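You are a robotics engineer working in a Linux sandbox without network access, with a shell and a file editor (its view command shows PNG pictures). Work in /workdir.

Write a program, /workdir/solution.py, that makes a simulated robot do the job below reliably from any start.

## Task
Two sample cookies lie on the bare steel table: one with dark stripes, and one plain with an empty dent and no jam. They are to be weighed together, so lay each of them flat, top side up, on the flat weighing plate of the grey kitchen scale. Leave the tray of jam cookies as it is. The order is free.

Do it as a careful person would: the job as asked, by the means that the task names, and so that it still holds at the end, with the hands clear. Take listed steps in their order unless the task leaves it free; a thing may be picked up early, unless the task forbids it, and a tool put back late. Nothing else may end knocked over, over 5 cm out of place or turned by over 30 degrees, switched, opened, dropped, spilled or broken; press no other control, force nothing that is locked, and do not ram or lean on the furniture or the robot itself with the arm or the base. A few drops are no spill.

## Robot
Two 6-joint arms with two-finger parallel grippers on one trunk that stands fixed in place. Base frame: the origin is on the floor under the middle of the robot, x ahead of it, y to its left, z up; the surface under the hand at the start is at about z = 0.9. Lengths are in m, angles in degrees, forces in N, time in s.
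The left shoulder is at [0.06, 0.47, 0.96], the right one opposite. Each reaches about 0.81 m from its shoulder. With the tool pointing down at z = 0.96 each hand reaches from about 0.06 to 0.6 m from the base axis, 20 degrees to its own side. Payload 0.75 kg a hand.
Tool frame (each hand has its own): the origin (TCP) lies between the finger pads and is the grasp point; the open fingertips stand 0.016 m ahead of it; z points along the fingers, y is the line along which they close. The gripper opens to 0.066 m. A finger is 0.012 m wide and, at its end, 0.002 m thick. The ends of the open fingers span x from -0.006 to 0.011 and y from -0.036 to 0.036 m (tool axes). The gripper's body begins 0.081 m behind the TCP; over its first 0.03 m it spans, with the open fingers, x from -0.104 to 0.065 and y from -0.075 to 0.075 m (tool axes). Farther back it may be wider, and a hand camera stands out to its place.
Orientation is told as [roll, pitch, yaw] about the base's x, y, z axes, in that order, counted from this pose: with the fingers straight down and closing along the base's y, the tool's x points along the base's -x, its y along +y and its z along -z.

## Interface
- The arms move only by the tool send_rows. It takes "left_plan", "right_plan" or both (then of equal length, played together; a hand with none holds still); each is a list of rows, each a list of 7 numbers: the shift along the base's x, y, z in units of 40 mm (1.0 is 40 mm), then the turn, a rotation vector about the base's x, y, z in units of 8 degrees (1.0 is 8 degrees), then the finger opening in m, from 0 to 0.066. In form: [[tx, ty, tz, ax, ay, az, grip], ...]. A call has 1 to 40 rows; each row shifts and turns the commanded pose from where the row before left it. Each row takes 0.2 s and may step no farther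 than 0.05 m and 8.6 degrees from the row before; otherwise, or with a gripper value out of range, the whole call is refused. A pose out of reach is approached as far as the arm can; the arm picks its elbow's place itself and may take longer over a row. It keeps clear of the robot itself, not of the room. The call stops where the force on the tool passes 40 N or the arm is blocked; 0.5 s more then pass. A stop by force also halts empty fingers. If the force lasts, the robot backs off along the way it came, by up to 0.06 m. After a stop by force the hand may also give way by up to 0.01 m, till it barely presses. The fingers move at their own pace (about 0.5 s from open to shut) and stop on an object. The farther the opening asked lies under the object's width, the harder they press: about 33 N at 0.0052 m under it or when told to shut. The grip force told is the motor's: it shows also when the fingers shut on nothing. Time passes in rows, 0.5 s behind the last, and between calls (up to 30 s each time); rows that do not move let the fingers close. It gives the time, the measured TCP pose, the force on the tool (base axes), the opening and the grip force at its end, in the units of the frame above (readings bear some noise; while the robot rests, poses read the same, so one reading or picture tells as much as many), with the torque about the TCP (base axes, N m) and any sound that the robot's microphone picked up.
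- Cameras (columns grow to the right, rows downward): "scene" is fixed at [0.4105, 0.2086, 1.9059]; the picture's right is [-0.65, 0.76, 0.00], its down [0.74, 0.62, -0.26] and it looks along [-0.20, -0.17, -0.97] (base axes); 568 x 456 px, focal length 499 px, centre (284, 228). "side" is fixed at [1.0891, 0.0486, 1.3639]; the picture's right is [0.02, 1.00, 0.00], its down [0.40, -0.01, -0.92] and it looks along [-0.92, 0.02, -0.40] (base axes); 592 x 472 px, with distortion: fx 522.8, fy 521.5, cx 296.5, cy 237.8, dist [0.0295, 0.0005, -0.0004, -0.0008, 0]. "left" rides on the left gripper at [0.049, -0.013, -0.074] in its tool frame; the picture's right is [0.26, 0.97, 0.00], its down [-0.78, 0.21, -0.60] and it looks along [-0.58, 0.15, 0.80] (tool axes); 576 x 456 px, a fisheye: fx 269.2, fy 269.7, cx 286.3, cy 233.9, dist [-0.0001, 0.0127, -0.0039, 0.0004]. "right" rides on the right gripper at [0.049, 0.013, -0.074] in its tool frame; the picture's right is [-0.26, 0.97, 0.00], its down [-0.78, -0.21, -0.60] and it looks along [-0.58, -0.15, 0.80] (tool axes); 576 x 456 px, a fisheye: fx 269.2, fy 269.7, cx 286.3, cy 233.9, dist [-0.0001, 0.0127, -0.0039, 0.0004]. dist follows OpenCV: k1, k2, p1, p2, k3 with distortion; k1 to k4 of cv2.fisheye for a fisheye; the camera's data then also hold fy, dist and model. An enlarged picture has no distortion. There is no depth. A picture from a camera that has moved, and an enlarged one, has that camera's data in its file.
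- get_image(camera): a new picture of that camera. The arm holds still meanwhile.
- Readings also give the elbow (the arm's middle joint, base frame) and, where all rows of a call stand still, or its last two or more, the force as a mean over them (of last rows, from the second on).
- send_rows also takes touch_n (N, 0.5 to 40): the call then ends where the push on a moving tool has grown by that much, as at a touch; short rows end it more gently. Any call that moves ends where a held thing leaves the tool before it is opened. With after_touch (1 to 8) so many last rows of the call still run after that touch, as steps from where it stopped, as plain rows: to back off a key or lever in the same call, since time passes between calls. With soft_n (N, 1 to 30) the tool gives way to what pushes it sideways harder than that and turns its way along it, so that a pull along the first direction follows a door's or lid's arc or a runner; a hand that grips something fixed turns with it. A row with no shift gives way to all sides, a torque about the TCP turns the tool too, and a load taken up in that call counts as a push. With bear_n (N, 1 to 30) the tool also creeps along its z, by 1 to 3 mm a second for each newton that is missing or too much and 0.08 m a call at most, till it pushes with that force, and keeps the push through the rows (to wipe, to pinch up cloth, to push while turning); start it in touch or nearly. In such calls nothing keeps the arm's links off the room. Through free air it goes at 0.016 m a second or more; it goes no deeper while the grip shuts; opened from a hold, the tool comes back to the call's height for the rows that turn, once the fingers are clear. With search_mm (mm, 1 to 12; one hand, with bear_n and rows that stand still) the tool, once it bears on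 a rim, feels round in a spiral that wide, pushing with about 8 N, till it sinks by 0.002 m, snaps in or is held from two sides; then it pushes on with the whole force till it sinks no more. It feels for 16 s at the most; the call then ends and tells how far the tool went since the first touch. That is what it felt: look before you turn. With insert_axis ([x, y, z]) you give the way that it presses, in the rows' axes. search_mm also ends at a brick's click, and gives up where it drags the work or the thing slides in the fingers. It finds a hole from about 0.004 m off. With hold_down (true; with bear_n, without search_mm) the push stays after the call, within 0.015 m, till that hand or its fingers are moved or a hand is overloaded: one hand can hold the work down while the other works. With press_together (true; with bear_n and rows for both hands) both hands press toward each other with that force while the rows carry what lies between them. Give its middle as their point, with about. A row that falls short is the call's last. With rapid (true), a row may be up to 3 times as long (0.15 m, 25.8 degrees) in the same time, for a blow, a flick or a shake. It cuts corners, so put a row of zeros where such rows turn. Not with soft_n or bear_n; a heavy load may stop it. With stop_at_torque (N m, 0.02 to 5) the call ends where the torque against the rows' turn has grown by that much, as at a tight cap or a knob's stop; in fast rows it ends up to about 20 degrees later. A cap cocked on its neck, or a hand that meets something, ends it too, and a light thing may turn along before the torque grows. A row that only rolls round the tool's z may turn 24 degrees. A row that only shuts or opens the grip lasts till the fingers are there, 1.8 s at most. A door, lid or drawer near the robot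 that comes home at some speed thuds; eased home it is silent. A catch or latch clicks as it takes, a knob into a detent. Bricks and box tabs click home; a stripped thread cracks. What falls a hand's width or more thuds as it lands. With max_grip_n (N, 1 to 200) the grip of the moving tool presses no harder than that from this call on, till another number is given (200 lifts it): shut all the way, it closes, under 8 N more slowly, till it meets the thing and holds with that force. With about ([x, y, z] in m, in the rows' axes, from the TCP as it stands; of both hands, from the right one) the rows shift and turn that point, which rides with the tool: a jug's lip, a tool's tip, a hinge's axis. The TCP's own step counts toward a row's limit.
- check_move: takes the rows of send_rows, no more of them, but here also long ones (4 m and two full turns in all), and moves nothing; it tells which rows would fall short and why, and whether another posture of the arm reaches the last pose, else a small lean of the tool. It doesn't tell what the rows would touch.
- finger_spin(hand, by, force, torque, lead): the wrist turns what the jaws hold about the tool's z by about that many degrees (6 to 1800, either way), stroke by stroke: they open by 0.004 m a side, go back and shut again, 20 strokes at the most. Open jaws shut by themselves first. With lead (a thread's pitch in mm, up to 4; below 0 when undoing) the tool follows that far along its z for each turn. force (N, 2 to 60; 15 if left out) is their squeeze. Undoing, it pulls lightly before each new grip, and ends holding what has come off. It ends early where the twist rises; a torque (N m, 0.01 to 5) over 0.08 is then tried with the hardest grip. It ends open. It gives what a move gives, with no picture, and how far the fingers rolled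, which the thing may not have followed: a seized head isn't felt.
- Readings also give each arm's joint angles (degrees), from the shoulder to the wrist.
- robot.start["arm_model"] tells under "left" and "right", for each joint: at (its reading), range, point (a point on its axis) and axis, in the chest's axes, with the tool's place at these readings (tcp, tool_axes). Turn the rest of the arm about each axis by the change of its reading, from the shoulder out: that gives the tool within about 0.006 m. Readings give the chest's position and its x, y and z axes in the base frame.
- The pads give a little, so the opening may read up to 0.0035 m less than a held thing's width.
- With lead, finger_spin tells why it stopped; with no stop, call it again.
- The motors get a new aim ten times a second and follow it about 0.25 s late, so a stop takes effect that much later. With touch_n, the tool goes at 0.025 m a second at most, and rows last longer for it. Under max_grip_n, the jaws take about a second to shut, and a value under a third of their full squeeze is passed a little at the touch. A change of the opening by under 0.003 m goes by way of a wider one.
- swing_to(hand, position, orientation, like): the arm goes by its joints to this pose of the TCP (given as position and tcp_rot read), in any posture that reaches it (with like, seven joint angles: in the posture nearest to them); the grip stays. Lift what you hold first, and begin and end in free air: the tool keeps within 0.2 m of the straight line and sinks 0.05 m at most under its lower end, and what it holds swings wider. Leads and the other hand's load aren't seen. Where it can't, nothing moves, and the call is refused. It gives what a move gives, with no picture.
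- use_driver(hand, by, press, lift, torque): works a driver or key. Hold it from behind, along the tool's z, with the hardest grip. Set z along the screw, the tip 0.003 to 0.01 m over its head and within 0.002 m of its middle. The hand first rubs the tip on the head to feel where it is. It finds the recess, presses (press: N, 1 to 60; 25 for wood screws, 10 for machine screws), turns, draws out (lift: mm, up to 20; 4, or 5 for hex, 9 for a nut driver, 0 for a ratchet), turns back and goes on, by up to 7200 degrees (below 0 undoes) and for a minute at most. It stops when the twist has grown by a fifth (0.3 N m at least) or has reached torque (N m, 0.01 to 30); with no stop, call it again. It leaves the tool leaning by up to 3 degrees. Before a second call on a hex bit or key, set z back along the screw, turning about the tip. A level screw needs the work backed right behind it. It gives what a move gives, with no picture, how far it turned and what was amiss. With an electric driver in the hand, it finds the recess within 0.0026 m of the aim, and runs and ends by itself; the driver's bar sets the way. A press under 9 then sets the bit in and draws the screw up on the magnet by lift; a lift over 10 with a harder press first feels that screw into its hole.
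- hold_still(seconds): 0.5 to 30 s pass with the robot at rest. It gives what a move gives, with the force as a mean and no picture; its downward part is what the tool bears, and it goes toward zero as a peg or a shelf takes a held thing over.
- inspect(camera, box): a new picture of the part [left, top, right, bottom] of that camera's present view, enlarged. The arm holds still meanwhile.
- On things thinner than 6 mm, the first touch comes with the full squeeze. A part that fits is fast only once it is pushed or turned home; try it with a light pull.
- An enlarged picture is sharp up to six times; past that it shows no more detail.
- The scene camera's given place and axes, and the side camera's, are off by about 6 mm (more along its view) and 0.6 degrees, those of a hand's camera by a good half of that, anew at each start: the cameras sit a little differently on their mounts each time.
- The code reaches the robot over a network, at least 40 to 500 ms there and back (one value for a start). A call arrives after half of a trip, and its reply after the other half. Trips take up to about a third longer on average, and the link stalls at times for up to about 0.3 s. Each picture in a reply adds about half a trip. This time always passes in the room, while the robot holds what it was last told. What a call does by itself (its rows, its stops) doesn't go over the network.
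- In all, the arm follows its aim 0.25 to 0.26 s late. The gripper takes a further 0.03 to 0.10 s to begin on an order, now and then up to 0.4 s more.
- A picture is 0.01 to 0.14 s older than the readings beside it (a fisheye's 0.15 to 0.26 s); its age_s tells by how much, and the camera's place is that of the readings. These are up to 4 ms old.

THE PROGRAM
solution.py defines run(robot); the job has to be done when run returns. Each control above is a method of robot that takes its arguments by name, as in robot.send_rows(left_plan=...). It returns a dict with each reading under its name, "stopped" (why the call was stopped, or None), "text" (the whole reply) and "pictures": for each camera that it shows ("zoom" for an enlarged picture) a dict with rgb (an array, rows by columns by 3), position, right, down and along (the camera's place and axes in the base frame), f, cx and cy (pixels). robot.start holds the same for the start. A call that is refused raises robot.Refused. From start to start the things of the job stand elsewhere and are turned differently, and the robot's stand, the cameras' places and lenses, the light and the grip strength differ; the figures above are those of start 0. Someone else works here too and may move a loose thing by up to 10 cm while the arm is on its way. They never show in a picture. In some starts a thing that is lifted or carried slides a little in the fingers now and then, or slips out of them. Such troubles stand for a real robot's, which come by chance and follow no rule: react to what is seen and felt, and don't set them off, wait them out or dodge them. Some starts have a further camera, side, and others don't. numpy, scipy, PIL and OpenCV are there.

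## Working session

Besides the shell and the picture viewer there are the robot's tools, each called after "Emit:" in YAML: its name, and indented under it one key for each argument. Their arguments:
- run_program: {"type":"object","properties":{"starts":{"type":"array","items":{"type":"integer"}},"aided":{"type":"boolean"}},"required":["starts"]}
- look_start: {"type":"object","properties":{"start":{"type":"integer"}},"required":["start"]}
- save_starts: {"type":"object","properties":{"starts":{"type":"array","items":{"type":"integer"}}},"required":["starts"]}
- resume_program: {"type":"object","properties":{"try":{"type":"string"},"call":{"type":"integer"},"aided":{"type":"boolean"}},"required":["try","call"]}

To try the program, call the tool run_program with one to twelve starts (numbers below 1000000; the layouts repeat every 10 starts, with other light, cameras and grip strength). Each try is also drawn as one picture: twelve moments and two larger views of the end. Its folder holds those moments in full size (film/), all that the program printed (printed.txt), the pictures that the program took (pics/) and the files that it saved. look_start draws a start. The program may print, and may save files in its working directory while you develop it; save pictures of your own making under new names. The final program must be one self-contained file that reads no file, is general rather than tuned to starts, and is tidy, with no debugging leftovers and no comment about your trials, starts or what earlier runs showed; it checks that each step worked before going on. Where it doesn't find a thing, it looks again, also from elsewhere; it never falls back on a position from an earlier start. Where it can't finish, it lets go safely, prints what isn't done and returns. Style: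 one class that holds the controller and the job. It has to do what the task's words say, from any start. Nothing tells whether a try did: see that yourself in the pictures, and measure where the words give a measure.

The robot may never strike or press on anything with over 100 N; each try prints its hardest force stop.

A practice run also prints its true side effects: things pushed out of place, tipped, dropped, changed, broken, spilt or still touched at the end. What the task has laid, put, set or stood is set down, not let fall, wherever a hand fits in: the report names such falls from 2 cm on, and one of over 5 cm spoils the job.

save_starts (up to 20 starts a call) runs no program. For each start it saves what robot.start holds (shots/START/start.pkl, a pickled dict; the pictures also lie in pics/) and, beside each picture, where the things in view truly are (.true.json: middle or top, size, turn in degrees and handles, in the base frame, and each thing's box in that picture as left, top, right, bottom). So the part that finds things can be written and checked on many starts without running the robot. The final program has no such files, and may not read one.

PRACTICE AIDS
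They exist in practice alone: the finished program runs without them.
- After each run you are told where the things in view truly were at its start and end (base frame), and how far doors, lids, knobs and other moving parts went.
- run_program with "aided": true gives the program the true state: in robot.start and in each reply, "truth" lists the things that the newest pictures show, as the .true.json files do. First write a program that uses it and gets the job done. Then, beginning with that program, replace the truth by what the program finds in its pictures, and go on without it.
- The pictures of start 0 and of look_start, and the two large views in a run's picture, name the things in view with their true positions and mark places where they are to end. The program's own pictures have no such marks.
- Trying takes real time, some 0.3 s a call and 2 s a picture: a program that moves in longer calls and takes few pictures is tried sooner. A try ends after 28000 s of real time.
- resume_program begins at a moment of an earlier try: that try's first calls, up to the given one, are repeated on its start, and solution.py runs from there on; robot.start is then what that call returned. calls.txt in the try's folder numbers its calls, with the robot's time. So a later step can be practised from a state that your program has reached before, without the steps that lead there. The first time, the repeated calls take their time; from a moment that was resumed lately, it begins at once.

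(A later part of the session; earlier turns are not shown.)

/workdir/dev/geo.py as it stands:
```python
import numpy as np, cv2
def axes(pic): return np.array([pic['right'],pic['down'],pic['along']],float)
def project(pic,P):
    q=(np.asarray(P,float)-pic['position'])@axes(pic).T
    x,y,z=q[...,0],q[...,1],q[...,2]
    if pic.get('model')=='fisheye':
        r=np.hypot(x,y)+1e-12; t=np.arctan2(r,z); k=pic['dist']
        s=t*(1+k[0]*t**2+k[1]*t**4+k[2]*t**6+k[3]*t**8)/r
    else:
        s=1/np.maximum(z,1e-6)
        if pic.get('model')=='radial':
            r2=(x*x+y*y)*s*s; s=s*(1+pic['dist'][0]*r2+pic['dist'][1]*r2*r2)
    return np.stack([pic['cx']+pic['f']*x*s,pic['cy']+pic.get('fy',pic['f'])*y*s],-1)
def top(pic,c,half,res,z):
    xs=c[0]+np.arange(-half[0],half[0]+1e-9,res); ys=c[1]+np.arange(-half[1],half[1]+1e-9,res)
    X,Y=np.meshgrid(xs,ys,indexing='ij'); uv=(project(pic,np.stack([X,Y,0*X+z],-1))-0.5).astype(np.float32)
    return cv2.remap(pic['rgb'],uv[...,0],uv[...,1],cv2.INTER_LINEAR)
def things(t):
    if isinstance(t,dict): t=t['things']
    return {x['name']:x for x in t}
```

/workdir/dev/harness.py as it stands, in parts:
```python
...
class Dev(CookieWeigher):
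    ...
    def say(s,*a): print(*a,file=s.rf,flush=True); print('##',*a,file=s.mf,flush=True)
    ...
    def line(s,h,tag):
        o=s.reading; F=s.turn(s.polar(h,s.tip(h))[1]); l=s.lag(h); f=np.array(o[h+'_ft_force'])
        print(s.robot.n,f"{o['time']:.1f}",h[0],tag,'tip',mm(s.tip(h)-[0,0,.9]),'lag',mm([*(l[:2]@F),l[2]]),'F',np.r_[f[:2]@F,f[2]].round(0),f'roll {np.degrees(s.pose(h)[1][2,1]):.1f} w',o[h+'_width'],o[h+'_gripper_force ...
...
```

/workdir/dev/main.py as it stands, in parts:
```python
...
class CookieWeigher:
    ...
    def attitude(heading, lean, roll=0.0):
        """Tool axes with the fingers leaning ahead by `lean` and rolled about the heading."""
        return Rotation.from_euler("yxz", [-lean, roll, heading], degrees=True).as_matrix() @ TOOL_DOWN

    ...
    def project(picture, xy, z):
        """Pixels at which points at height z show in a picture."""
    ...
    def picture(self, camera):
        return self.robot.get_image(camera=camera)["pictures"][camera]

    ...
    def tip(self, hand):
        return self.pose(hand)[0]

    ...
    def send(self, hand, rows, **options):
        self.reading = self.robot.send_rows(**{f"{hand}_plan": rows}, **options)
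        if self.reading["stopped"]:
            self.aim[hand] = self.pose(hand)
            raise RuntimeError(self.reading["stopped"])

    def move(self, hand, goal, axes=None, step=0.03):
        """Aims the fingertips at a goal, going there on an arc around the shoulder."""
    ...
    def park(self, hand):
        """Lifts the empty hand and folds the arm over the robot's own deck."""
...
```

```bash
cd /workdir && for s in 0 5 6; do echo == $s; cat runs/010_start$s/res.txt; done; sed -n 1,110p runs/010_start5/moves.txt | cut -c1-170
```

```text
== 0
survey scale (405.0,60.0) 0.0 | plain 0.90 rel(-29.0,-275.0) | striped 0.83 rel(-78.0,345.0)
 left striped head -14 lean 15 roll -1.4 table (2.7) place-true (-7.5,-8.7)
  grasp z(2.9) w 0.0533 12.7
  held dead-true (-10.4,9.6) seen-true None z 0.937 tilt 1 w 0.0531
  laid for (27.0,30.0)
survey scale (404.0,61.0) 0.75 | plain 0.90 rel(-31.6,-275.6) | striped 0.87 rel(28.2,12.6)
  FAIL call 56 the plain cookie has moved
survey scale (404.0,61.0) 0.75 | plain 0.88 rel(-81.7,-357.0) | striped 0.88 rel(28.2,12.6)
 right plain head 33 lean 15 roll 0.2 table (4.9) place-true (-2.3,10.7)
  grasp z(2.3) w 0.0538 13.4
  held dead-true (-6.1,-4.3) seen-true None z 0.937 tilt 2 w 0.0536
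  FAIL call 101 stopped in row 1 (right hand): the held thing left the tool; the commanded pose is now the measured one
survey scale (404.0,60.0) 0.0 | striped 0.80 rel(29.0,15.0) | plain 0.74 rel(-30.0,-15.0)
 left striped head -97 lean 15 roll 1.4 table (2.7) place-true (4.1,-7.0)
  grasp z(3.7) w 0.0614 15.1
  held dead-true (-0.8,8.1) seen-true None z 0.935 tilt 2 w 0.0614
  laid for (30.0,34.0)
survey scale (404.0,60.0) 0.0 | striped 0.88 rel(26.0,28.0) | plain 0.88 rel(-46.0,-22.0)
  FAIL call 150 the plain cookie is not under the hand
survey scale (404.0,60.0) 0.0 | striped 0.88 rel(26.0,28.0) | plain 0.88 rel(-46.0,-22.0)
  FAIL call 155 the plain cookie is not under the hand
survey scale (404.0,60.0) 0.0 | striped 0.88 rel(26.0,28.0) | plain 0.88 rel(-46.0,-22.0)
  FAIL call 166 the plain cookie is not under the hand
survey scale (404.0,60.0) 0.0 | striped 0.88 rel(26.0,28.0) | plain 0.88 rel(-46.0,-22.0)
  FAIL call 172 the plain cookie is not under the hand
survey scale (404.0,60.0) 0.0 | striped 0.88 rel(26.0,28.0) | plain 0.88 rel(-46.0,-22.0)
  FAIL call 177 the plain cookie is not under the hand
survey scale (404.0,60.0) 0.0 | striped 0.88 rel(26.0,28.0) | plain 0.88 rel(-46.0,-22.0)
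  FAIL call 182 the plain cookie is not under the hand
survey scale (404.0,60.0) 0.0 | striped 0.88 rel(26.0,28.0) | plain 0.88 rel(-46.0,-22.0)
  FAIL call 187 the plain cookie is not under the hand
survey scale (404.0,60.0) 0.0 | striped 0.88 rel(26.0,28.0) | plain 0.88 rel(-46.0,-22.0)
  FAIL call 192 the plain cookie is not under the hand
survey scale (404.0,60.0) 0.0 | striped 0.88 rel(26.0,28.0) | plain 0.88 rel(-46.0,-22.0)
== 5
survey scale (465.0,46.0) 0.0 | plain 0.85 rel(70.0,-178.0) | striped 0.83 rel(-5.0,277.0)
 left striped head -20 lean 15 roll -2.3 table (5.6) place-true (-2.2,-4.0)
  grasp z(1.9) w 0.0002 17.7
  FAIL call 28 the fingers closed without the cookie
survey scale (465.0,46.0) 0.0 | striped 0.84 rel(24.0,261.0) | plain 0.85 rel(70.0,-178.0)
  FAIL call 36 the striped cookie is not under the hand
survey scale (465.0,46.0) 0.0 | striped 0.85 rel(70.0,208.0) | plain 0.85 rel(70.0,-178.0)
 left striped head -24 lean 15 roll -1.8 table (5.3) place-true (-2.3,-5.5)
  grasp z(1.8) w 0.058 13.6
  FAIL call 66 stopped in row 4 (left hand): the held thing left the tool; the commanded pose is now the measured one
survey scale (465.0,46.0) 0.0 | striped 0.85 rel(70.0,197.0) | plain 0.85 rel(70.0,-178.0)
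 left striped head -26 lean 15 roll -2.0 table (5.1) place-true (-1.5,-6.2)
  grasp z(1.9) w 0.0599 13.2
  FAIL call 97 stopped in row 4 (left hand): the held thing left the tool; the commanded pose is now the measured one
survey scale (465.0,46.0) 0.0 | striped 0.85 rel(76.0,188.0) | plain 0.85 rel(70.0,-178.0)
 left striped head -26 lean 15 roll -1.4 table (4.8) place-true (-2.2,-7.0)
  grasp z(1.5) w 0.062 12.7
  held dead-true (1.6,1.6) seen-true None z 0.941 tilt 0 w 0.062
  laid for (27.0,30.0)
survey scale (464.0,47.0) 0.75 | striped 0.90 rel(27.4,27.6) | plain 0.85 rel(68.7,-179.9)
 right plain head 35 lean 19 roll -3.5 table (3.0) place-true (0.9,4.4)
  grasp z(1.1) w 0.0597 13.7
  FAIL call 170 the cookie slipped out of the fingers
survey scale (464.0,47.0) 0.75 | striped 0.90 rel(27.4,27.6) | plain 0.85 rel(81.7,-175.1)
 right plain head 35 lean 22 roll -3.4 table (3.7) place-true (0.3,4.3)
  grasp z(1.7) w 0.0621 12.3
  held dead-true (4.2,-2.3) seen-true (0.8,-1.1) z 0.942 tilt 2 w 0.0621
  laid for (-28.0,-31.0)
survey scale (464.0,46.0) 0.0 | striped 0.89 rel(27.0,29.0) | plain 0.88 rel(-25.0,-31.0)
== 6
survey scale (407.0,2.0) 0.0 | plain 0.79 rel(-61.0,-163.0) | striped 0.69 rel(-112.0,286.0)
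  FAIL call 20 the striped cookie is not under the hand
survey scale (407.0,2.0) 0.0 | plain 0.79 rel(-61.0,-163.0) | striped 0.74 rel(-68.0,221.0)
 left striped head -42 lean 15 roll -2.4 table (5.5) place-true (4.8,-6.6)
  grasp z(1.5) w 0.0591 13.9
  held dead-true (-10.1,-0.7) seen-true None z 0.939 tilt 0 w 0.0591
  laid for (27.0,30.0)
survey scale (406.0,3.0) 0.75 | striped 0.84 rel(34.3,22.6) | plain 0.79 rel(-62.1,-163.2)
 right plain head 47 lean 15 roll 4.8 table (2.4) place-true (-8.4,-7.6)
  grasp z(2.0) w 0.0613 14.1
  FAIL call 96 the cookie slipped out of the fingers
survey scale (406.0,3.0) 0.75 | striped 0.84 rel(34.3,22.6) | plain 0.79 rel(-60.6,-46.2)
 right plain head 31 lean 15 roll 3.9 table (2.4) place-true (-9.0,-17.5)
  grasp z(1.7) w 0.0002 18.7
  FAIL call 113 the fingers closed without the cookie
survey scale (406.0,3.0) 0.75 | striped 0.85 rel(34.3,22.6) | plain 0.82 rel(-30.5,-34.6)
1 2.9 l mv tip (154.4,215.0,140.1) lag (1.9,1.5,0.1) F [13.  0.  6.] roll -0.9 w 0.066 0.1
2 5.9 r mv tip (153.6,-214.6,144.0) lag (2.0,-0.6,4.0) F [13. -1.  6.] roll 0.9 w 0.066 0.0
## survey scale (465.0,46.0) 0.0 | plain 0.85 rel(70.0,-178.0) | striped 0.83 rel(-5.0,277.0)
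4 12.8 l mv tip (446.6,326.7,143.2) lag (-3.8,-1.2,3.2) F [-14.  -1.  -5.] roll -0.7 w 0.0551 0.0
## sight (461.0,312.0) (135.2)
6 15.3 l mv tip (449.9,316.8,47.7) lag (-2.1,0.6,7.7) F [-0.  2.  6.] roll -0.9 w 0.0628 0.1
## sight (453.0,319.0) (39.7)
9 17.6 l mv tip (400.8,338.9,40.6) lag (-1.7,-1.0,-4.4) F [15. -0.  1.] roll -3.1 w 0.0628 0.0
10 19.2 l mv tip (401.3,338.9,16.8) lag (-1.3,-0.7,8.8) F [ 0. -1.  7.] roll -3.1 w 0.0628 0.1
11 20.3 l mv tip (401.7,338.7,14.0) lag (-1.6,-1.2,8.0) F [-0. -1.  7.] roll -3.1 w 0.0628 0.1
12 21.4 l mv tip (402.2,338.6,12.7) lag (-1.5,-1.6,8.7) F [0. 0. 7.] roll -3.1 w 0.0628 0.1
13 22.3 l mv tip (402.9,339.3,9.6) lag (-1.3,-1.1,7.6) F [-1. -1.  6.] roll -3.1 w 0.0628 0.1
14 23.3 l mv tip (402.0,339.9,7.2) lag (-2.4,-0.8,7.2) F [ 1. -1.  7.] roll -3.1 w 0.0628 0.1
15 24.3 l mv tip (402.3,340.0,5.8) lag (-2.7,-0.3,7.8) F [-0.  1. 10.] roll -3.1 w 0.0628 0.0
16 25.3 l mv tip (402.5,340.1,5.6) lag (-3.0,0.3,9.6) F [-6. -1. 14.] roll -3.1 w 0.063 0.0
17 26.8 l mv tip (399.5,340.6,46.4) lag (-3.6,0.2,-8.6) F [ 3. -0. -8.] roll -3.2 w 0.063 0.1
18 28.0 l mv tip (429.2,328.1,52.7) lag (-5.4,0.2,4.7) F [-13.   0.  -3.] roll -3.2 w 0.063 0.1
## sight (454.0,320.0) (41.1)
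##  left striped head -20 lean 15 roll -2.3 table (5.6) place-true (-2.2,-4.0)
21 30.5 l mv tip (370.6,351.6,44.2) lag (0.1,-0.7,-1.5) F [13. -0.  2.] roll -3.0 w 0.063 0.1
22 32.1 l mv tip (373.1,351.2,21.7) lag (-2.4,-0.3,8.1) F [ 0. -2.  7.] roll -3.0 w 0.063 0.1
23 33.5 l mv tip (389.8,345.9,13.9) lag (-7.0,0.5,4.3) F [-11.  -2.  -1.] roll -3.0 w 0.063 0.1
24 35.3 l mv tip (406.0,340.7,7.5) lag (-6.9,1.8,3.1) F [-12.   0.   0.] roll -3.0 w 0.063 0.1
25 36.7 l mv tip (419.7,334.0,8.5) lag (-5.7,1.4,4.0) F [-12.   0.  -1.] roll -3.1 w 0.063 0.1
26 38.1 l mv tip (431.7,328.5,7.2) lag (-5.3,-0.0,3.6) F [-13.  -0.  -2.] roll -3.1 w 0.063 0.0
27 39.6 l mv tip (445.2,323.8,7.7) lag (-5.5,-1.2,3.7) F [-13.  -1.  -2.] roll -3.2 w 0.063 0.7
28 43.0 l grip tip (446.4,323.9,7.5) lag (-4.5,-0.6,3.5) F [-9. -1.  1.] roll -3.3 w 0.0002 17.7
##   grasp z(1.9) w 0.0002 17.7
##   FAIL call 28 the fingers closed without the cookie
29 44.9 l mv tip (437.5,326.9,87.8) lag (-3.9,-0.9,-12.2) F [ 3.  1. -8.] roll -3.3 w 0.0662 0.1
30 48.3 l mv tip (153.4,214.6,141.3) lag (2.0,0.4,1.3) F [13.  0.  4.] roll -0.9 w 0.0662 0.1
## survey scale (465.0,46.0) 0.0 | striped 0.84 rel(24.0,261.0) | plain 0.85 rel(70.0,-178.0)
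32 55.3 l mv tip (474.4,312.1,142.4) lag (-5.4,-0.5,2.4) F [-15.  -1.  -5.] roll -0.5 w 0.055 0.0
## sight (489.0,295.0) (134.4)
34 57.7 l mv tip (477.9,298.1,49.3) lag (-1.5,-1.1,9.3) F [0. 2. 6.] roll -1.1 w 0.0631 0.1
##   FAIL call 36 the striped cookie is not under the hand
37 60.2 l mv tip (467.9,302.3,85.2) lag (-2.3,-1.0,-14.8) F [ 3. -0. -7.] roll -0.9 w 0.0658 0.0
38 63.8 l mv tip (154.9,214.4,143.0) lag (2.7,1.7,3.0) F [13.  2.  3.] roll -1.0 w 0.0658 0.1
## survey scale (465.0,46.0) 0.0 | striped 0.85 rel(70.0,208.0) | plain 0.85 rel(70.0,-178.0)
40 70.8 l mv tip (522.8,259.0,143.7) lag (-3.2,-0.5,3.7) F [-19.   0.  -7.] roll -0.9 w 0.0545 0.0
## sight (535.0,242.0) (135.7)
42 73.2 l mv tip (525.8,247.6,47.6) lag (-0.7,1.3,7.6) F [1. 1. 6.] roll -1.1 w 0.0632 0.1
## sight (527.0,249.0) (39.6)
45 75.5 l mv tip (476.4,273.9,34.2) lag (-2.2,0.4,-10.8) F [17. -0.  0.] roll -2.7 w 0.0632 0.2
46 77.1 l mv tip (477.8,274.4,15.7) lag (-1.1,1.5,7.7) F [1. 1. 6.] roll -2.5 w 0.0632 0.1
47 78.1 l mv tip (477.9,273.0,12.4) lag (-1.1,1.1,6.4) F [1. 1. 6.] roll -2.5 w 0.0632 0.1
48 79.1 l mv tip (478.0,273.0,10.3) lag (-1.3,1.3,6.3) F [-2.  1.  5.] roll -2.5 w 0.0632 0.1
49 80.1 l mv tip (478.2,272.8,8.6) lag (-1.2,1.4,6.6) F [1. 0. 6.] roll -2.5 w 0.0632 0.0
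50 81.2 l mv tip (477.5,272.9,6.5) lag (-1.9,1.3,6.5) F [1. 1. 7.] roll -2.5 w 0.0632 0.1
51 82.2 l mv tip (477.6,272.8,5.4) lag (-2.2,1.2,7.4) F [ 3.  0. 10.] roll -2.5 w 0.0632 0.1
52 83.2 l mv tip (477.7,272.8,5.3) lag (-2.5,1.3,9.3) F [ 2.  1. 12.] roll -2.5 w 0.0632 0.1
53 84.5 l mv tip (473.2,273.6,40.4) lag (-4.9,-1.3,-14.6) F [ 3.  0. -8.] roll -2.6 w 0.0632 0.0
54 85.8 l mv tip (503.7,259.6,51.5) lag (-5.6,-0.1,3.5) F [-17.   0.  -3.] roll -2.7 w 0.0632 0.2
## sight (528.0,250.0) (40.2)
##  left striped head -24 lean 15 roll -1.8 table (5.3) place-true (-2.3,-5.5)
57 88.3 l mv tip (446.9,289.0,37.5) lag (-0.8,0.6,-7.9) F [17. -0.  0.] roll -2.5 w 0.0632 0.0
58 89.9 l mv tip (449.4,288.1,20.8) lag (-3.1,0.8,7.5) F [ 2. -0.  7.] roll -2.5 w 0.0632 0.1
59 91.4 l mv tip (468.5,279.6,13.1) lag (-4.2,1.0,3.8) F [-14.   0.  -2.] roll -2.5 w 0.0632 0.0
60 92.8 l mv tip (480.6,273.0,7.2) lag (-4.6,1.1,2.7) F [-15.   1.  -1.] roll -2.5 w 0.0632 0.1
61 94.3 l mv tip (493.4,266.9,7.9) lag (-4.8,0.9,3.3) F [-16.   0.  -2.] roll -2.6 w 0.0632 0.0
62 95.7 l mv tip (506.4,261.0,6.4) lag (-4.8,0.7,2.3) F [-17.   0.  -1.] roll -2.6 w 0.0632 0.1
63 97.3 l mv tip (520.7,254.8,7.0) lag (-4.2,0.7,2.0) F [-18.   0.  -2.] roll -2.6 w 0.0632 0.2
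64 99.1 l grip tip (520.6,253.9,7.1) lag (-3.9,-0.1,2.1) F [-18.  -1.   0.] roll -2.8 w 0.058 13.6
##   grasp z(1.8) w 0.058 13.6
65 100.6 l mv tip (515.7,256.3,28.5) lag (-5.5,0.1,-20.7) F [ 2.  1. -9.] roll -2.7 w 0.058 13.4
66 102.7 l mv tip (497.1,203.1,42.1) lag (0.0,0.0,0.0) F [-10.  -1.  -4.] roll -2.7 w 0.0195 0.1 stopped in row 4 (left hand): the held thing left the tool; the commanded
##   FAIL call 66 stopped in row 4 (left hand): the held thing left the tool; the commanded pose is now the measured one
67 104.2 l mv tip (489.9,207.1,83.4) lag (1.8,-0.3,-16.6) F [ 2.  0. -7.] roll -2.7 w 0.066 0.1
68 107.7 l mv tip (157.0,212.4,143.3) lag (5.3,3.0,3.3) F [12.  2.  4.] roll -0.0 w 0.066 0.0
## survey scale (465.0,46.0) 0.0 | striped 0.85 rel(70.0,197.0) | plain 0.85 rel(70.0,-178.0)
70 114.9 l mv tip (525.7,248.0,143.3) lag (-0.6,0.5,3.3) F [-20.   0.  -8.] roll 0.2 w 0.0553 0.1
## sight (534.0,230.0) (135.3)
72 117.5 l mv tip (524.4,233.9,49.8) lag (-0.3,-0.6,9.8) F [1. 1. 6.] roll 0.1 w 0.0635 0.1
## sight (527.0,237.0) (41.8)
75 119.8 l mv tip (479.0,261.1,36.0) lag (0.5,-0.4,-9.0) F [19. -2.  0.] roll -1.7 w 0.0635 0.1
76 121.5 l mv tip (479.3,261.2,17.7) lag (0.7,-0.2,9.7) F [ 1. -0.  7.] roll -1.8 w 0.0635 0.1
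77 122.5 l mv tip (479.8,261.3,16.2) lag (1.5,-0.0,10.2) F [ 1. -0.  6.] roll -1.8 w 0.0635 0.1
78 123.5 l mv tip (479.2,261.7,13.2) lag (1.5,0.1,9.2) F [2. 0. 6.] roll -1.8 w 0.0635 0.1
79 124.5 l mv tip (478.7,261.9,10.6) lag (1.2,0.2,8.6) F [1. 1. 6.] roll -1.8 w 0.0635 0.0
80 125.5 l mv tip (478.6,261.8,7.8) lag (1.1,0.2,7.8) F [-4. -1.  5.] roll -1.8 w 0.0635 0.1
81 126.5 l mv tip (478.6,261.7,7.0) lag (1.0,0.1,9.0) F [2. 0. 6.] roll -1.8 w 0.0635 0.0
82 127.5 l mv tip (478.9,261.6,5.6) lag (1.2,0.1,9.6) F [ 0. -1.  6.] roll -1.8 w 0.0635 0.1
83 128.6 l mv tip (479.0,261.6,5.2) lag (1.4,0.1,11.2) F [ 1. -0. 10.] roll -1.8 w 0.0635 0.4
84 129.6 l mv tip (479.3,261.5,5.1) lag (1.9,0.2,13.1) F [ 0.  1. 15.] roll -1.9 w 0.0635 0.3
85 131.2 l mv tip (477.8,261.5,41.8) lag (-0.8,-0.6,-13.2) F [ 2. -1. -9.] roll -1.9 w 0.0635 0.1
86 132.4 l mv tip (508.3,247.5,51.7) lag (-1.5,1.4,3.7) F [-17.   1.  -3.] roll -1.9 w 0.0635 0.0
## sight (528.0,238.0) (40.6)
##  left striped head -26 lean 15 roll -2.0 table (5.1) place-true (-1.5,-6.2)
89 134.9 l mv tip (448.1,277.5,40.0) lag (-0.1,-0.2,-5.2) F [16. -1.  0.] roll -1.8 w 0.0635 0.0
90 136.5 l mv tip (452.6,275.7,24.7) lag (-0.2,0.0,11.6) F [ 1. -1.  6.] roll -1.8 w 0.0635 0.1
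91 137.9 l mv tip (470.1,267.7,15.2) lag (-3.0,0.4,6.1) F [-16.  -1.  -2.] roll -1.8 w 0.0635 0.1
92 139.3 l mv tip (482.9,261.6,8.8) lag (-1.9,0.8,6.8) F [-15.   1.  -1.] roll -1.9 w 0.0635 0.0
93 140.7 l mv tip (494.0,256.6,5.3) lag (-2.6,1.5,4.9) F [-16.   1.  -1.] roll -1.9 w 0.0635 0.1
94 142.1 l mv tip (506.5,249.8,7.2) lag (-3.1,1.4,5.0) F [-17.   1.  -2.] roll -1.9 w 0.0635 0.2
95 144.2 l mv tip (520.8,242.3,6.9) lag (-2.3,0.8,4.8) F [-11.   1.   1.] roll -1.9 w 0.0596 14.8
96 145.7 l grip tip (521.4,242.0,7.0) lag (-1.7,0.7,4.9) F [-6.  0.  2.] roll -1.9 w 0.0599 13.2
##   grasp z(1.9) w 0.0599 13.2
97 148.2 l mv tip (519.2,243.5,32.1) lag (0.0,0.0,0.0) F [-0.  0. -1.] roll -1.9 w 0.0239 0.0 stopped in row 4 (left hand): the held thing left the tool; the commanded po
##   FAIL call 97 stopped in row 4 (left hand): the held thing left the tool; the commanded pose is now the measured one
98 149.8 l mv tip (512.0,246.2,83.4) lag (2.3,-0.7,-16.6) F [ 3.  1. -7.] roll -2.2 w 0.066 0.0
99 153.6 l mv tip (159.7,210.8,145.3) lag (7.7,4.9,5.3) F [13.  1.  3.] roll -0.1 w 0.066 0.0
## survey scale (465.0,46.0) 0.0 | striped 0.85 rel(76.0,188.0) | plain 0.85 rel(70.0,-178.0)
101 160.8 l mv tip (532.4,237.8,145.5) lag (0.5,-0.4,5.5) F [-22.  -0.  -9.] roll -0.1 w 0.0549 0.0
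## sight (542.0,221.0) (137.5)
103 163.2 l mv tip (535.9,225.4,50.6) lag (2.6,1.3,10.6) F [2. 1. 6.] roll -0.2 w 0.0628 0.1
## sight (535.0,227.0) (42.6)
105 165.1 l mv tip (488.9,249.8,36.0) lag (2.6,-0.8,-9.0) F [18. -1.  0.] roll -1.2 w 0.0628 0.2
106 166.6 l mv tip (488.0,250.7,15.0) lag (1.4,-0.5,7.0) F [ 5. -0.  4.] roll -1.2 w 0.0628 0.0
107 167.7 l mv tip (488.1,250.6,13.6) lag (2.3,-0.7,7.6) F [ 4. -1.  5.] roll -1.2 w 0.0628 0.1
108 168.6 l mv tip (486.7,251.4,10.6) lag (1.6,-1.0,6.6) F [ 5. -1.  5.] roll -1.2 w 0.0628 0.1
```

```bash
cd /workdir && grep -l "bear_n" runs/*/solution.py; grep -l soft_n runs/*/solution.py; ls runs; cat dev/pnp.py; sed -n 1,200p runs/008_start1/solution.py 2>/dev/null | cut -c1-200 | tail -70
```

```text
002_start0
003_start0
004_start0
007_start0
007_start1
007_start14
007_start2
007_start3
007_start5
007_start6
007_start7
007_start8
007_start9
008_start1
008_start2
009_start1
010_start0
010_start5
010_start6
import pickle,glob,sys; sys.path.insert(0,'dev')
from geo import *
from scipy.optimize import least_squares
from scipy.spatial.transform import Rotation as Ro
from scipy.spatial import cKDTree
import itertools
def blobs(rgb,amin,amax,k=31):
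    g=cv2.GaussianBlur(rgb[...,1],(0,0),0.8); bg=cv2.morphologyEx(g,cv2.MORPH_CLOSE,np.ones((k,k),np.uint8))
    m=(g<0.62*bg.astype(float)).astype(np.uint8)
    n,l,st,c=cv2.connectedComponentsWithStats(m); out=[]
    for i in range(1,n):
        if amin<=st[i,4]<=amax:
            col=rgb[l==i].mean(0)
            if col[0]>1.12*col[1] and st[i,4]>0.35*st[i,2]*st[i,3]: out.append(c[i])
    return np.array(out)
def spotmap():
    L=pickle.load(open('runs/007_start3/log.pkl','rb')); T=things(L[0]['truth'])
    im=top(L[0]['pic'],(0.8,0),(0.22,0.36),0.001,0.921); c=blobs(im,300,1200,45)
    P=np.c_[0.58+c[:,1]*0.001,-0.36+c[:,0]*0.001]
    tr=np.array([[0.598,-0.159],[0.608,-0.059],[0.61,-0.267],[0.604,0.048],[0.608,0.159],[0.61,0.245],[0.7055,-0.14],[0.714,-0.0565],[0.717,-0.263],[0.706,0.153],[0.716,0.251],[0.71,0.044]])+[0.05,0]
    i=cKDTree(P).query(tr)[1]; M=cv2.estimateAffinePartial2D(P[i]*1000,tr*1000,method=cv2.LMEDS)[0]
    P=P@M[:,:2].T+M[:,2]/1000
    return P-[0.44,0]
SP=spotmap()
def pnp(pic,tcp,sc):
    W=np.c_[SP+sc[:2],np.full(len(SP),0.9205)]; W=W[W[:,0]<sc[0]+0.46]
    B=blobs(pic['rgb'],8,900)+0.5; tree=cKDTree(B); tcp=np.array(tcp)
    def pr(x): return project(pic,Ro.from_rotvec(-x[:3],degrees=True).apply(W-tcp-x[3:]/1000)+tcp)
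    g=np.arange(-7,7.1,1.0); c=[]
    for r in itertools.product(g,g,g):
        x=np.r_[r,0,0,0]; c.append((np.minimum(tree.query(pr(x))[0],10).sum(),r))
    c.sort(); best=None
    for _,r in c[:12]:
        x=np.r_[r,0,0,0]
        for th in(12,8,5,3,2.5):
            d,i=tree.query(pr(x)); ok=d<th
            x=least_squares(lambda x:np.r_[(pr(x)[ok]-B[i[ok]]).ravel(),x[:3]/5,x[3:]/12],x).x
        d=tree.query(pr(x))[0]; s=np.minimum(d,3).sum()
        if best is None or s<best[0]: best=(s,x,(d<3).sum(),d[d<3].mean())
    return best
if __name__=='__main__':
  for s in (0,1,2,3,14,5,6,7,8,9):
    L=pickle.load(open(f'runs/007_start{s}/log.pkl','rb')); sc=np.array(things(L[0]['truth'])['kitchen scale']['centre'])
    for h in('right','left'):
      out=f'{s:2d} {h[0]}'
      for e in L:
        if e['tag'] in('hover_'+h,'touch_'+h,'place_'+h):
            b=pnp(e['pic'],e['read'][h+'_position'],sc); yaw=e['read'][h+'_tcp_rot'][2]
            Z=Ro.from_euler('z',-yaw,degrees=True)
            out+=' | '+e['tag'][0]+' r'+' '.join(f'{v:4.1f}' for v in Z.apply(b[1][:3]))+' t'+' '.join(f'{v:3.0f}' for v in Z.apply(b[1][3:]))+f' n{b[2]}'
      print(out)
from scipy.spatial.transform import Rotation as Ro
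R0=np.diag([-1.,1,-1]); TIP=np.array([0.0025,0,0.016])
def att(head,lean,roll=0): return Ro.from_euler('yxz',[-lean,roll,head],degrees=True).as_matrix()@R0
SH={'left':np.array([0.06,0.47]),'right':np.array([0.06,-0.47])}
class B:
    def __init__(s,robot):
        s.r=robot; s.truth={}; s.upd(robot.start); s.f=open('moves.txt','w'); s.log=[]
        s.cmd={h:s.pose(h) for h in SH}; s.grip={h:0.066 for h in SH}
    def upd(s,o):
        if 'left_position' in o: s.last=o
        t=o.get('truth')
        if t:
            if isinstance(t,dict): t=t['things']
            for x in t: s.truth[x['name']]=x
        return o
    def pose(s,h):
        R=Ro.from_euler('xyz',s.last[h+'_tcp_rot'],degrees=True).as_matrix()@R0
        return np.array(s.last[h+'_position'])+R@TIP,R
    def move(s,h,p=None,R=None,g=None,step=0.03,hold=0,**kw):
        p0,Ra=s.cmd[h]; p=p0 if p is None else np.array(p,float); R=Ra if R is None else R
        if g is not None: s.grip[h]=g
        dp=(p-R@TIP)-(p0-Ra@TIP); dr=Ro.from_matrix(R@Ra.T).as_rotvec(degrees=True)
        n=max(1,int(np.ceil(np.linalg.norm(dp)/step)),int(np.ceil(np.linalg.norm(dr)/8)))
        o=s.upd(s.r.send_rows(**{h+'_plan':[[*map(float,dp/n/0.04),*map(float,dr/n/8),s.grip[h]]]*n+[[0,0,0,0,0,0,s.grip[h]]]*hold},**kw))
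        s.cmd[h]=(p,R) if not o['stopped'] else s.pose(h)
        print(f"t={o['time']:.1f}",h,'cmd',p.round(4),'err',((s.pose(h)[0]-p)*1000).round(1),o[h+'_tcp_rot'],'F',o[h+'_ft_force'],'w',s.grip[h],o[h+'_width'],o[h+'_gripper_force'],o['text'].split('che
        return o
    def touch(s,h,xy,R,z):
        s.move(h,[*xy,z+0.028],R); s.move(h,[*xy,z+0.004],step=0.01)
        for i in range(14):
            z0=s.pose(h)[0][2]; s.move(h,s.cmd[h][0]-[0,0,0.0025])
            if z0-s.pose(h)[0][2]<0.001: break
        return s.pose(h)
    def shot(s,tag,cam,box=None):
        o=s.upd(s.r.get_image(camera=cam) if box is None else s.r.inspect(camera=cam,box=box))
        s.log.append(dict(tag=tag,pic=list(o['pictures'].values())[0],truth=o.get('truth'),read={k:v for k,v in s.last.items() if k not in('pictures','truth','text')}))
def trial(b,h,n,lean,op,gn,lat,droll=0,dz=-0.005):
    c=np.array(b.truth[n]['centre'])[:2]
    d=c-SH[h]; d/=np.linalg.norm(d); head=np.degrees(np.arctan2(d[1],d[0])); side=np.array([-d[1],d[0]])
    c=c+lat*side; p=c-0.042*d
    b.move(h,[*(c-0.02*d),0.99],att(head,lean),0.055); b.move(h,[*(c-0.02*d),0.945],g=op)
    b.shot('hover_'+h,h); b.shot('hoverz_'+h,h,[190,90,390,250])
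    ends=[b.touch(h,p,att(head,lean,r),0.9+0.0043+0.006*np.sin(np.radians(lean))) for r in (7,-7)]
    low=[e[0][2]-0.034*abs(e[1][2,1]) for e in ends]
    roll=-np.degrees((low[0]-low[1])/0.068); z=np.mean(low)
    bias=np.degrees(np.mean([e[1][2,1] for e in ends]))
    R=att(head,lean,roll-bias+droll)
    z2=b.touch(h,p,R,z)[0][2]
    b.move(h,[*p,z2+dz])
    b.move(h,[*(c+0.002*d),z2+dz],step=0.006); z3=b.pose(h)[0][2]; w0=b.last[h+'_width']
    b.move(h,g=0,hold=4,max_grip_n=gn); w1=b.last[h+'_width']; z4=b.pose(h)[0][2]
    b.move(h,[*c,z2+0.045],step=0.01); w2=b.last[h+'_width']
    b.shot('held_'+h,h); t=b.truth[n]; off=np.array(t['centre'])-b.pose(h)[0]
    b.move(h,[*(c+0.04*side),z2+0.045],step=0.02); b.move(h,[*(c-0.04*side),z2+0.045],step=0.02);b.move(h,[*(c-0.015*d),z2+0.045],step=0.02)
    b.upd(b.r.hold_still(seconds=8)); w3=b.last[h+'_width']; gf=b.last[h+'_gripper_force']
    b.shot('held2_'+h,h); t2=b.truth[n]
    z5=b.touch(h,c-0.015*d,R,z4)[0][2]; w4=b.last[h+'_width']
    b.move(h,g=0.066,hold=2); w5=b.last[h+'_width']; g5=b.last[h+'_gripper_force']
    b.move(h,b.cmd[h][0]+[*(-0.02*d),0.06],step=0.01)
    b.shot('after_'+h,h); t3=b.truth[n]
    print(f"{h[0]} L{lean} op{op} F{gn} dr{droll}| roll {roll:.1f} z {(z-.9)*1e3:.1f} {(z2-.9)*1e3:.1f} {(z3-.9)*1e3:.1f} {(z4-.9)*1e3:.1f} {(z5-.9)*1e3:.1f}| w",*[round(w*1e3,1) for w in(w0,w1,w2,w3,
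    return -off[:2]@side if t['centre'][2]>0.92 else lat
def series(robot,T):
    b=B(robot); b.res=open('res.txt','w')
    for h,n in (('right','plain test cookie'),('left','striped cookie')):
        lat=0
        for a in T: lat=trial(b,h,n,*a[:3],lat,*a[3:])
    pickle.dump(b.log,open('log.pkl','wb'))
def run(robot):
    series(robot,[(20,0.066,20),(20,0.063,10),(20,0.063,25),(20,0.060,15),(30,0.063,15),(10,0.063,15),(40,0.063,15)])
```

```bash
cd /workdir && python -c "
import pickle,numpy as np,cv2
for s in (0,5,6):
    L,ev=pickle.load(open(f'runs/010_start{s}/log.pkl','rb'))
    print(s,[(i,l['tag'][0][:2],l['cam'][0]+('z' if l['zoom'] else '')) for i,l in enumerate(L)][:40])
"; cat runs/008_start*/printed.txt | cut -c1-200 | head -40
```

```text
0 [(0, 'su', 's'), (1, 'si', 'l'), (2, 'si', 'lz'), (3, 'si', 'l'), (4, 'si', 'lz'), (5, 'si', 'l'), (6, 'he', 'sz'), (7, 'he', 'l'), (8, 'su', 's'), (9, 'si', 'r'), (10, 'si', 'r'), (11, 'su', 's'), (12, 'si', 'r'), (13, 'si', 'r'), (14, 'si', 'r'), (15, 'he', 'sz'), (16, 'he', 'r'), (17, 'su', 's'), (18, 'si', 'l'), (19, 'si', 'lz'), (20, 'si', 'l'), (21, 'si', 'lz'), (22, 'si', 'l'), (23, 'he', 'sz'), (24, 'he', 'l'), (25, 'su', 's'), (26, 'si', 'l'), (27, 'si', 'lz'), (28, 'su', 's'), (29, 'si', 'l'), (30, 'si', 'lz'), (31, 'su', 's'), (32, 'si', 'l'), (33, 'si', 'lz'), (34, 'si', 'l'), (35, 'si', 'lz'), (36, 'si', 'l'), (37, 'si', 'lz'), (38, 'su', 's'), (39, 'si', 'l')]
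5 [(0, 'su', 's'), (1, 'si', 'l'), (2, 'si', 'l'), (3, 'si', 'lz'), (4, 'si', 'l'), (5, 'si', 'lz'), (6, 'su', 's'), (7, 'si', 'l'), (8, 'si', 'l'), (9, 'si', 'lz'), (10, 'su', 's'), (11, 'si', 'l'), (12, 'si', 'l'), (13, 'si', 'lz'), (14, 'si', 'l'), (15, 'si', 'lz'), (16, 'su', 's'), (17, 'si', 'l'), (18, 'si', 'l'), (19, 'si', 'lz'), (20, 'si', 'l'), (21, 'si', 'lz'), (22, 'su', 's'), (23, 'si', 'l'), (24, 'si', 'l'), (25, 'si', 'l'), (26, 'si', 'lz'), (27, 'he', 'sz'), (28, 'he', 'l'), (29, 'su', 's'), (30, 'si', 'r'), (31, 'si', 'r'), (32, 'si', 'r'), (33, 'su', 's'), (34, 'si', 'r'), (35, 'si', 'r'), (36, 'si', 'r'), (37, 'he', 'sz'), (38, 'he', 'r'), (39, 'su', 's')]
6 [(0, 'su', 's'), (1, 'si', 'l'), (2, 'si', 'l'), (3, 'si', 'l'), (4, 'si', 'lz'), (5, 'su', 's'), (6, 'si', 'l'), (7, 'si', 'l'), (8, 'si', 'l'), (9, 'he', 'sz'), (10, 'he', 'l'), (11, 'su', 's'), (12, 'si', 'r'), (13, 'si', 'r'), (14, 'si', 'r'), (15, 'su', 's'), (16, 'si', 'r'), (17, 'si', 'r'), (18, 'si', 'r'), (19, 'su', 's')]
```

```bash
cd /workdir && cat runs/008_start*/res.txt | cut -c1-190; cat > dev/show.py <<'E'
import pickle,sys,cv2,numpy as np
# usage: show.py out cols width run:idx ...
out,cols,w=sys.argv[1],int(sys.argv[2]),int(sys.argv[3]); C={}; ims=[]
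for a in sys.argv[4:]:
    r,ii=a.split(':')
    if r not in C:
        L=pickle.load(open(f'runs/{r}/log.pkl','rb')); C[r]=L[0] if isinstance(L,tuple) else L
    for i in ii.split(','):
        im=C[r][int(i)]['pic']['rgb'][...,::-1]; h=int(w*0.79); k=min(w/im.shape[1],h/im.shape[0]); im=cv2.resize(im,(int(im.shape[1]*k),int(im.shape[0]*k)),interpolation=cv2.INTER_AREA)
        c=np.zeros((h,w,3),np.uint8); c[:im.shape[0],:im.shape[1]]=im
        cv2.putText(c,r.replace('_start','/')+':'+i,(3,14),0,0.45,(0,0,255),1); ims.append(c)
while len(ims)%cols: ims.append(ims[0]*0)
cv2.imwrite(out,np.vstack([np.hstack(ims[i:i+cols]) for i in range(0,len(ims),cols)]))
E
python dev/show.py dev/v_a1.png 3 500 010_start0:7,16,26 010_start5:28,38 010_start6:10
```

```text
r L20 op0.066 F20 dr0| roll 0.3 z 4.4 5.4 5.3 5.4 5.4| w 66.4 63.1 63.1 63.0 63.0 65.4 g 17.2 0.1| off 14 -1 5 tilt 2 2 z0.951 yaw -92 end z0.91
r L20 op0.063 F10 dr0| roll 0.0 z 4.1 5.5 5.7 5.6 5.6| w 62.9 61.8 61.7 61.7 61.4 65.5 g 10.4 0.1| off 16 -0 3 tilt 2 2 z0.949 yaw -88 end z0.91
r L20 op0.063 F25 dr0| roll -0.0 z 4.1 5.4 5.4 5.4 5.4| w 63.2 58.3 58.3 57.8 57.8 65.5 g 25.6 0.0| off 21 -0 5 tilt 3 2 z0.951 yaw -86 end z0.91
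r L20 op0.06 F15 dr0| roll 0.1 z 4.0 5.4 5.6 5.8 5.2| w 60.1 59.0 58.9 58.9 58.8 65.1 g 14.8 0.0| off 21 -1 4 tilt 2 2 z0.948 yaw -85 end z0.91
r L30 op0.063 F15 dr0| roll -0.8 z 5.6 6.9 7.5 6.8 22.1| w 62.8 0.1 0.1 0.1 0.1 66.0 g 20.6 0.1| off 14 1 -42 tilt 0 0 z0.91 yaw -89 end z0.91
r L10 op0.063 F15 dr0| roll 0.6 z 2.6 3.8 4.1 4.1 4.0| w 63.3 61.8 61.8 61.7 61.7 65.4 g 14.8 0.0| off 17 -2 5 tilt 2 2 z0.945 yaw -91 end z0.91
r L40 op0.063 F15 dr0| roll -1.0 z 6.9 8.5 8.7 8.3 25.4| w 62.8 0.3 0.3 0.3 0.1 65.8 g 0.0 0.1| off 9 2 -44 tilt 0 0 z0.91 yaw -94 end z0.91
l L20 op0.066 F20 dr0| roll 7.0 z 6.8 7.1 7.1 7.8 11.7| w 66.1 58.4 25.0 0.0 0.0 66.0 g 16.3 0.0| off 22 11 -15 tilt 0 0 z0.91 yaw 212 end z0.91
l L20 op0.063 F10 dr0| roll -0.1 z 7.9 12.4 6.3 6.2 5.8| w 62.9 58.1 58.1 58.1 58.0 66.0 g 8.1 0.2| off 18 2 3 tilt 3 3 z0.945 yaw -136 end z0.91
l L20 op0.063 F25 dr0| roll -0.5 z 2.7 5.7 3.8 3.8 4.0| w 63.1 60.5 60.5 60.4 60.4 65.9 g 25.2 0.0| off 15 2 6 tilt 3 3 z0.941 yaw -134 end z0.91
l L20 op0.06 F15 dr0| roll 2.9 z 4.4 4.1 4.0 3.8 3.3| w 60.1 0.1 0.1 0.1 0.1 65.4 g 8.7 0.1| off 30 2 -41 tilt 0 0 z0.91 yaw -138 end z0.91
l L30 op0.063 F15 dr0| roll -0.8 z 4.6 5.7 5.8 6.0 5.4| w 62.7 60.3 60.1 60.3 60.3 65.7 g 15.0 0.0| off 16 4 5 tilt 2 2 z0.943 yaw -133 end z0.91
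l L10 op0.063 F15 dr0| roll 1.1 z 5.3 5.4 2.1 2.0 2.0| w 63.0 62.1 62.1 62.0 61.8 65.9 g 14.9 0.0| off 13 2 8 tilt 3 2 z0.943 yaw -136 end z0.91
l L40 op0.063 F15 dr0| roll -1.1 z 6.1 7.3 7.3 6.6 6.7| w 63.2 0.1 0.1 0.1 0.1 65.9 g 20.6 0.0| off 43 10 -24 tilt 0 0 z0.91 yaw -121 end z0.91
r L20 op0.066 F20 dr0| roll 0.4 z 0.5 0.7 1.2 0.6 0.7| w 66.2 62.4 62.4 62.3 62.3 65.9 g 17.9 0.1| off 15 4 10 tilt 3 3 z0.95 yaw 93 end z0.91
r L20 op0.063 F10 dr0| roll -9.2 z 6.4 6.4 6.3 6.8 1.8| w 63.4 60.6 44.8 0.0 0.0 65.2 g 13.2 0.0| off 19 -1 -5 tilt 0 0 z0.91 yaw 99 end z0.91
r L20 op0.063 F25 dr0| roll 0.7 z 0.5 0.7 0.9 0.8 0.5| w 62.6 0.2 0.2 0.2 0.2 65.8 g 20.5 0.0| off 23 2 -37 tilt 0 0 z0.91 yaw 78 end z0.91
r L20 op0.06 F15 dr0| roll -9.3 z 6.3 6.3 6.6 3.9 1.8| w 60.1 0.2 0.2 0.2 0.2 65.7 g 9.1 0.1| off 43 3 -23 tilt 0 0 z0.91 yaw 105 end z0.91
r L30 op0.063 F15 dr0| roll -8.7 z 6.6 7.0 6.9 4.9 2.3| w 62.6 0.7 0.7 0.7 0.6 65.4 g 0.0 0.0| off 46 6 -22 tilt 0 0 z0.91 yaw 90 end z0.91
r L10 op0.063 F15 dr0| roll 0.4 z 0.4 1.1 1.2 1.2 18.3| w 64.5 64.0 46.8 0.0 0.0 65.5 g 5.9 0.1| off 8 5 -23 tilt 0 0 z0.91 yaw 84 end z0.91
r L40 op0.063 F15 dr0| roll 1.0 z 1.4 1.2 2.5 3.5 1.6| w 63.6 43.3 7.7 0.0 0.0 65.7 g 20.3 0.0| off 37 -1 6 tilt 0 0 z0.91 yaw 43 end z0.91
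l L20 op0.066 F20 dr0| roll -0.4 z 4.9 6.4 6.6 6.4 6.6| w 66.0 59.5 59.4 59.4 59.4 65.4 g 17.5 0.0| off 18 2 4 tilt 1 1 z0.949 yaw 129 end z0.91
l L20 op0.063 F10 dr0| roll -0.4 z 4.8 6.2 6.1 6.3 6.4| w 62.8 62.0 61.9 61.6 61.5 65.2 g 10.3 0.0| off 15 3 3 tilt 2 2 z0.947 yaw 130 end z0.91
l L20 op0.063 F25 dr0| roll -0.5 z 4.8 6.3 6.2 5.4 20.2| w 63.0 0.1 0.1 0.1 0.1 65.8 g 18.7 0.1| off 18 -0 -41 tilt 0 0 z0.91 yaw 133 end z0.91
l L20 op0.06 F15 dr0| roll -0.1 z 4.6 6.3 6.6 6.5 6.4| w 59.8 54.3 54.3 54.4 54.4 65.0 g 15.1 0.2| off 24 1 4 tilt 1 2 z0.947 yaw 133 end z0.91
l L30 op0.063 F15 dr0| roll -0.1 z 7.4 8.7 9.3 8.9 20.1| w 63.1 30.9 0.0 0.0 0.0 66.1 g 4.4 0.0| off 18 -4 -40 tilt 0 0 z0.91 yaw 121 end z0.91
l L10 op0.063 F15 dr0| roll -5.7 z 5.7 14.0 10.7 12.3 3.9| w 63.2 59.1 33.4 0.0 0.0 63.9 g 20.3 0.1| off 24 0 -11 tilt 0 0 z0.91 yaw 139 end z0.91
l L40 op0.063 F15 dr0| roll 0.1 z 9.0 11.2 11.4 9.9 27.7| w 63.2 0.0 0.0 0.0 0.0 65.8 g 18.4 0.0| off 12 -2 -47 tilt 0 0 z0.91 yaw 139 end z0.91
```

View /workdir/dev/v_a1.png

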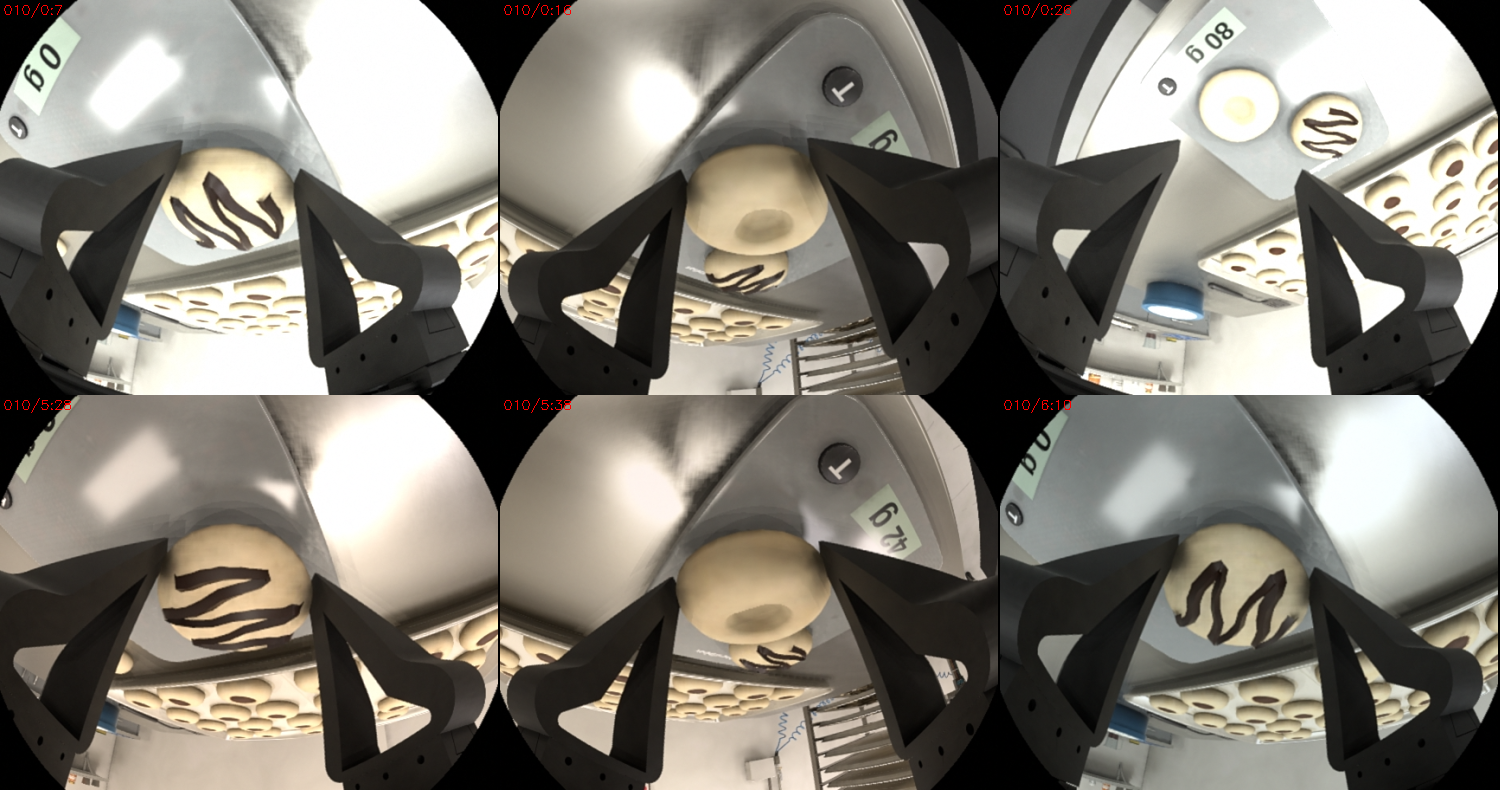

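```bash
cd /workdir && cat > dev/e1.py <<'E'

def run(robot):
    d=Dev(robot); h='right'
    try:
        d.park('left')
        d.move(h,[0.36,-0.2,1.02],d.attitude(90,0))
        wide=d.picture('side'); t=d.tip(h)
        px=d.project(wide,t[:2],t[2]+0.015); print(px,t)
        d.robot.inspect(camera='side',box=[int(px[0]-40),int(px[1]-35),int(px[0]+40),int(px[1]+35)])
        # bear test
        ax=d.attitude(10,20); p=np.array([0.42,-0.42])
        d.move(h,[*p,0.94],ax); d.move(h,[*p,0.908],step=0.01)
        for bn,rows in ((1,[[0,0,0,0,0,0,0.066]]*3),(1,[[0,0,0,0,0,0,0.066]]*5),(1,[[-0.1,0,0,0,0,0,0.066]]*10),(2,[[0.1,0,0,0,0,0,0.066]]*10),(4,[[-0.1,0,0,0,0,0,0.066]]*10),(4,[[0.1,0,0,0,0,0,0.066]]*10)):
            try: d.send(h,rows,bear_n=bn)
            except RuntimeError as e: d.say(e)
            d.line(h,f'bear{bn}')
            d.send(h,[[0,0,0,0,0,0,0.066]]*2); d.line(h,'after')
        d.send(h,[[0,0,0.5,0,0,0,0.066]]*3); d.line(h,'up')
    finally: pickle.dump((d.robot.log,d.ev),open('log.pkl','wb'))
E
cat dev/main.py dev/harness.py dev/e1.py > solution.py
```

```text
(no output)
```

Emit:
run_program:
  starts: [1]
  aided: true

```text
start 1: the program ran to its end; ended at 33 s after 19 calls; force stops 0; side effects: none; picture: runs/011_start1/film.png
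truly, at the start (base frame, m): striped cookie middle [0.424, 0.185, 0.91], turned 165.0 degrees; kitchen scale pan top [0.408, 0.0, 0.918], turned -90.0 degrees; plain test cookie middle [0.384, -0.227, 0.91], turned -58.0 degrees; kitchen scale tare button middle [0.304, -0.055, 0.919], slid to -0.0 (shut 0.0, open 0.002); kitchen scale middle [0.39, 0.0, 0.909], turned -90.0 degrees; jam cookie middle [0.598, -0.159, 0.913], turned -45.0 degrees; jam cookie middle [0.608, -0.059, 0.913], turned -63.0 degrees; jam cookie middle [0.61, -0.267, 0.913], turned 56.0 degrees; jam cookie middle [0.604, 0.048, 0.913], turned -115.0 degrees; jam cookie middle [0.608, 0.159, 0.913], turned 128.0 degrees; jam cookie middle [0.705, -0.14, 0.913], turned 58.0 degrees; jam cookie middle [0.61, 0.245, 0.912], turned 18.0 degrees; jam cookie middle [0.714, -0.057, 0.913], turned 158.0 degrees; jam cookie middle [0.717, -0.263, 0.913], turned -165.0 degrees
truly, at the end (base frame, m): striped cookie middle [0.424, 0.185, 0.91], turned 165.0 degrees; kitchen scale pan top [0.408, 0.0, 0.918], turned -90.0 degrees; plain test cookie middle [0.384, -0.227, 0.91], turned -58.0 degrees; jam cookie middle [0.61, -0.267, 0.913], turned 56.0 degrees; cookie tin lid middle [0.66, -0.6, 0.965], turned -90.0 degrees; cookie tin middle [0.66, -0.6, 0.935], turned -90.0 degrees; jam cookie middle [0.598, -0.159, 0.913], turned -45.0 degrees; jam cookie middle [0.717, -0.263, 0.913], turned -165.0 degrees; kitchen scale tare button middle [0.304, -0.055, 0.919], slid to -0.0 (shut 0.0, open 0.002); kitchen scale middle [0.39, 0.0, 0.909], turned -90.0 degrees; turner middle [0.83, -0.425, 0.91], turned 2.0 degrees; jam cookie middle [0.608, -0.059, 0.913], turned -63.0 degrees; jam cookie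 middle [0.814, -0.264, 0.913], turned 104.0 degrees
truly, parts that move: kitchen scale tare button slides from 0 (shut) to 2 (open) mm: -0 at the start, -0 to -0 on the way, -0 at the end
[153.07099532 251.87783982] [ 0.35887685 -0.20007135  1.02270114]
```

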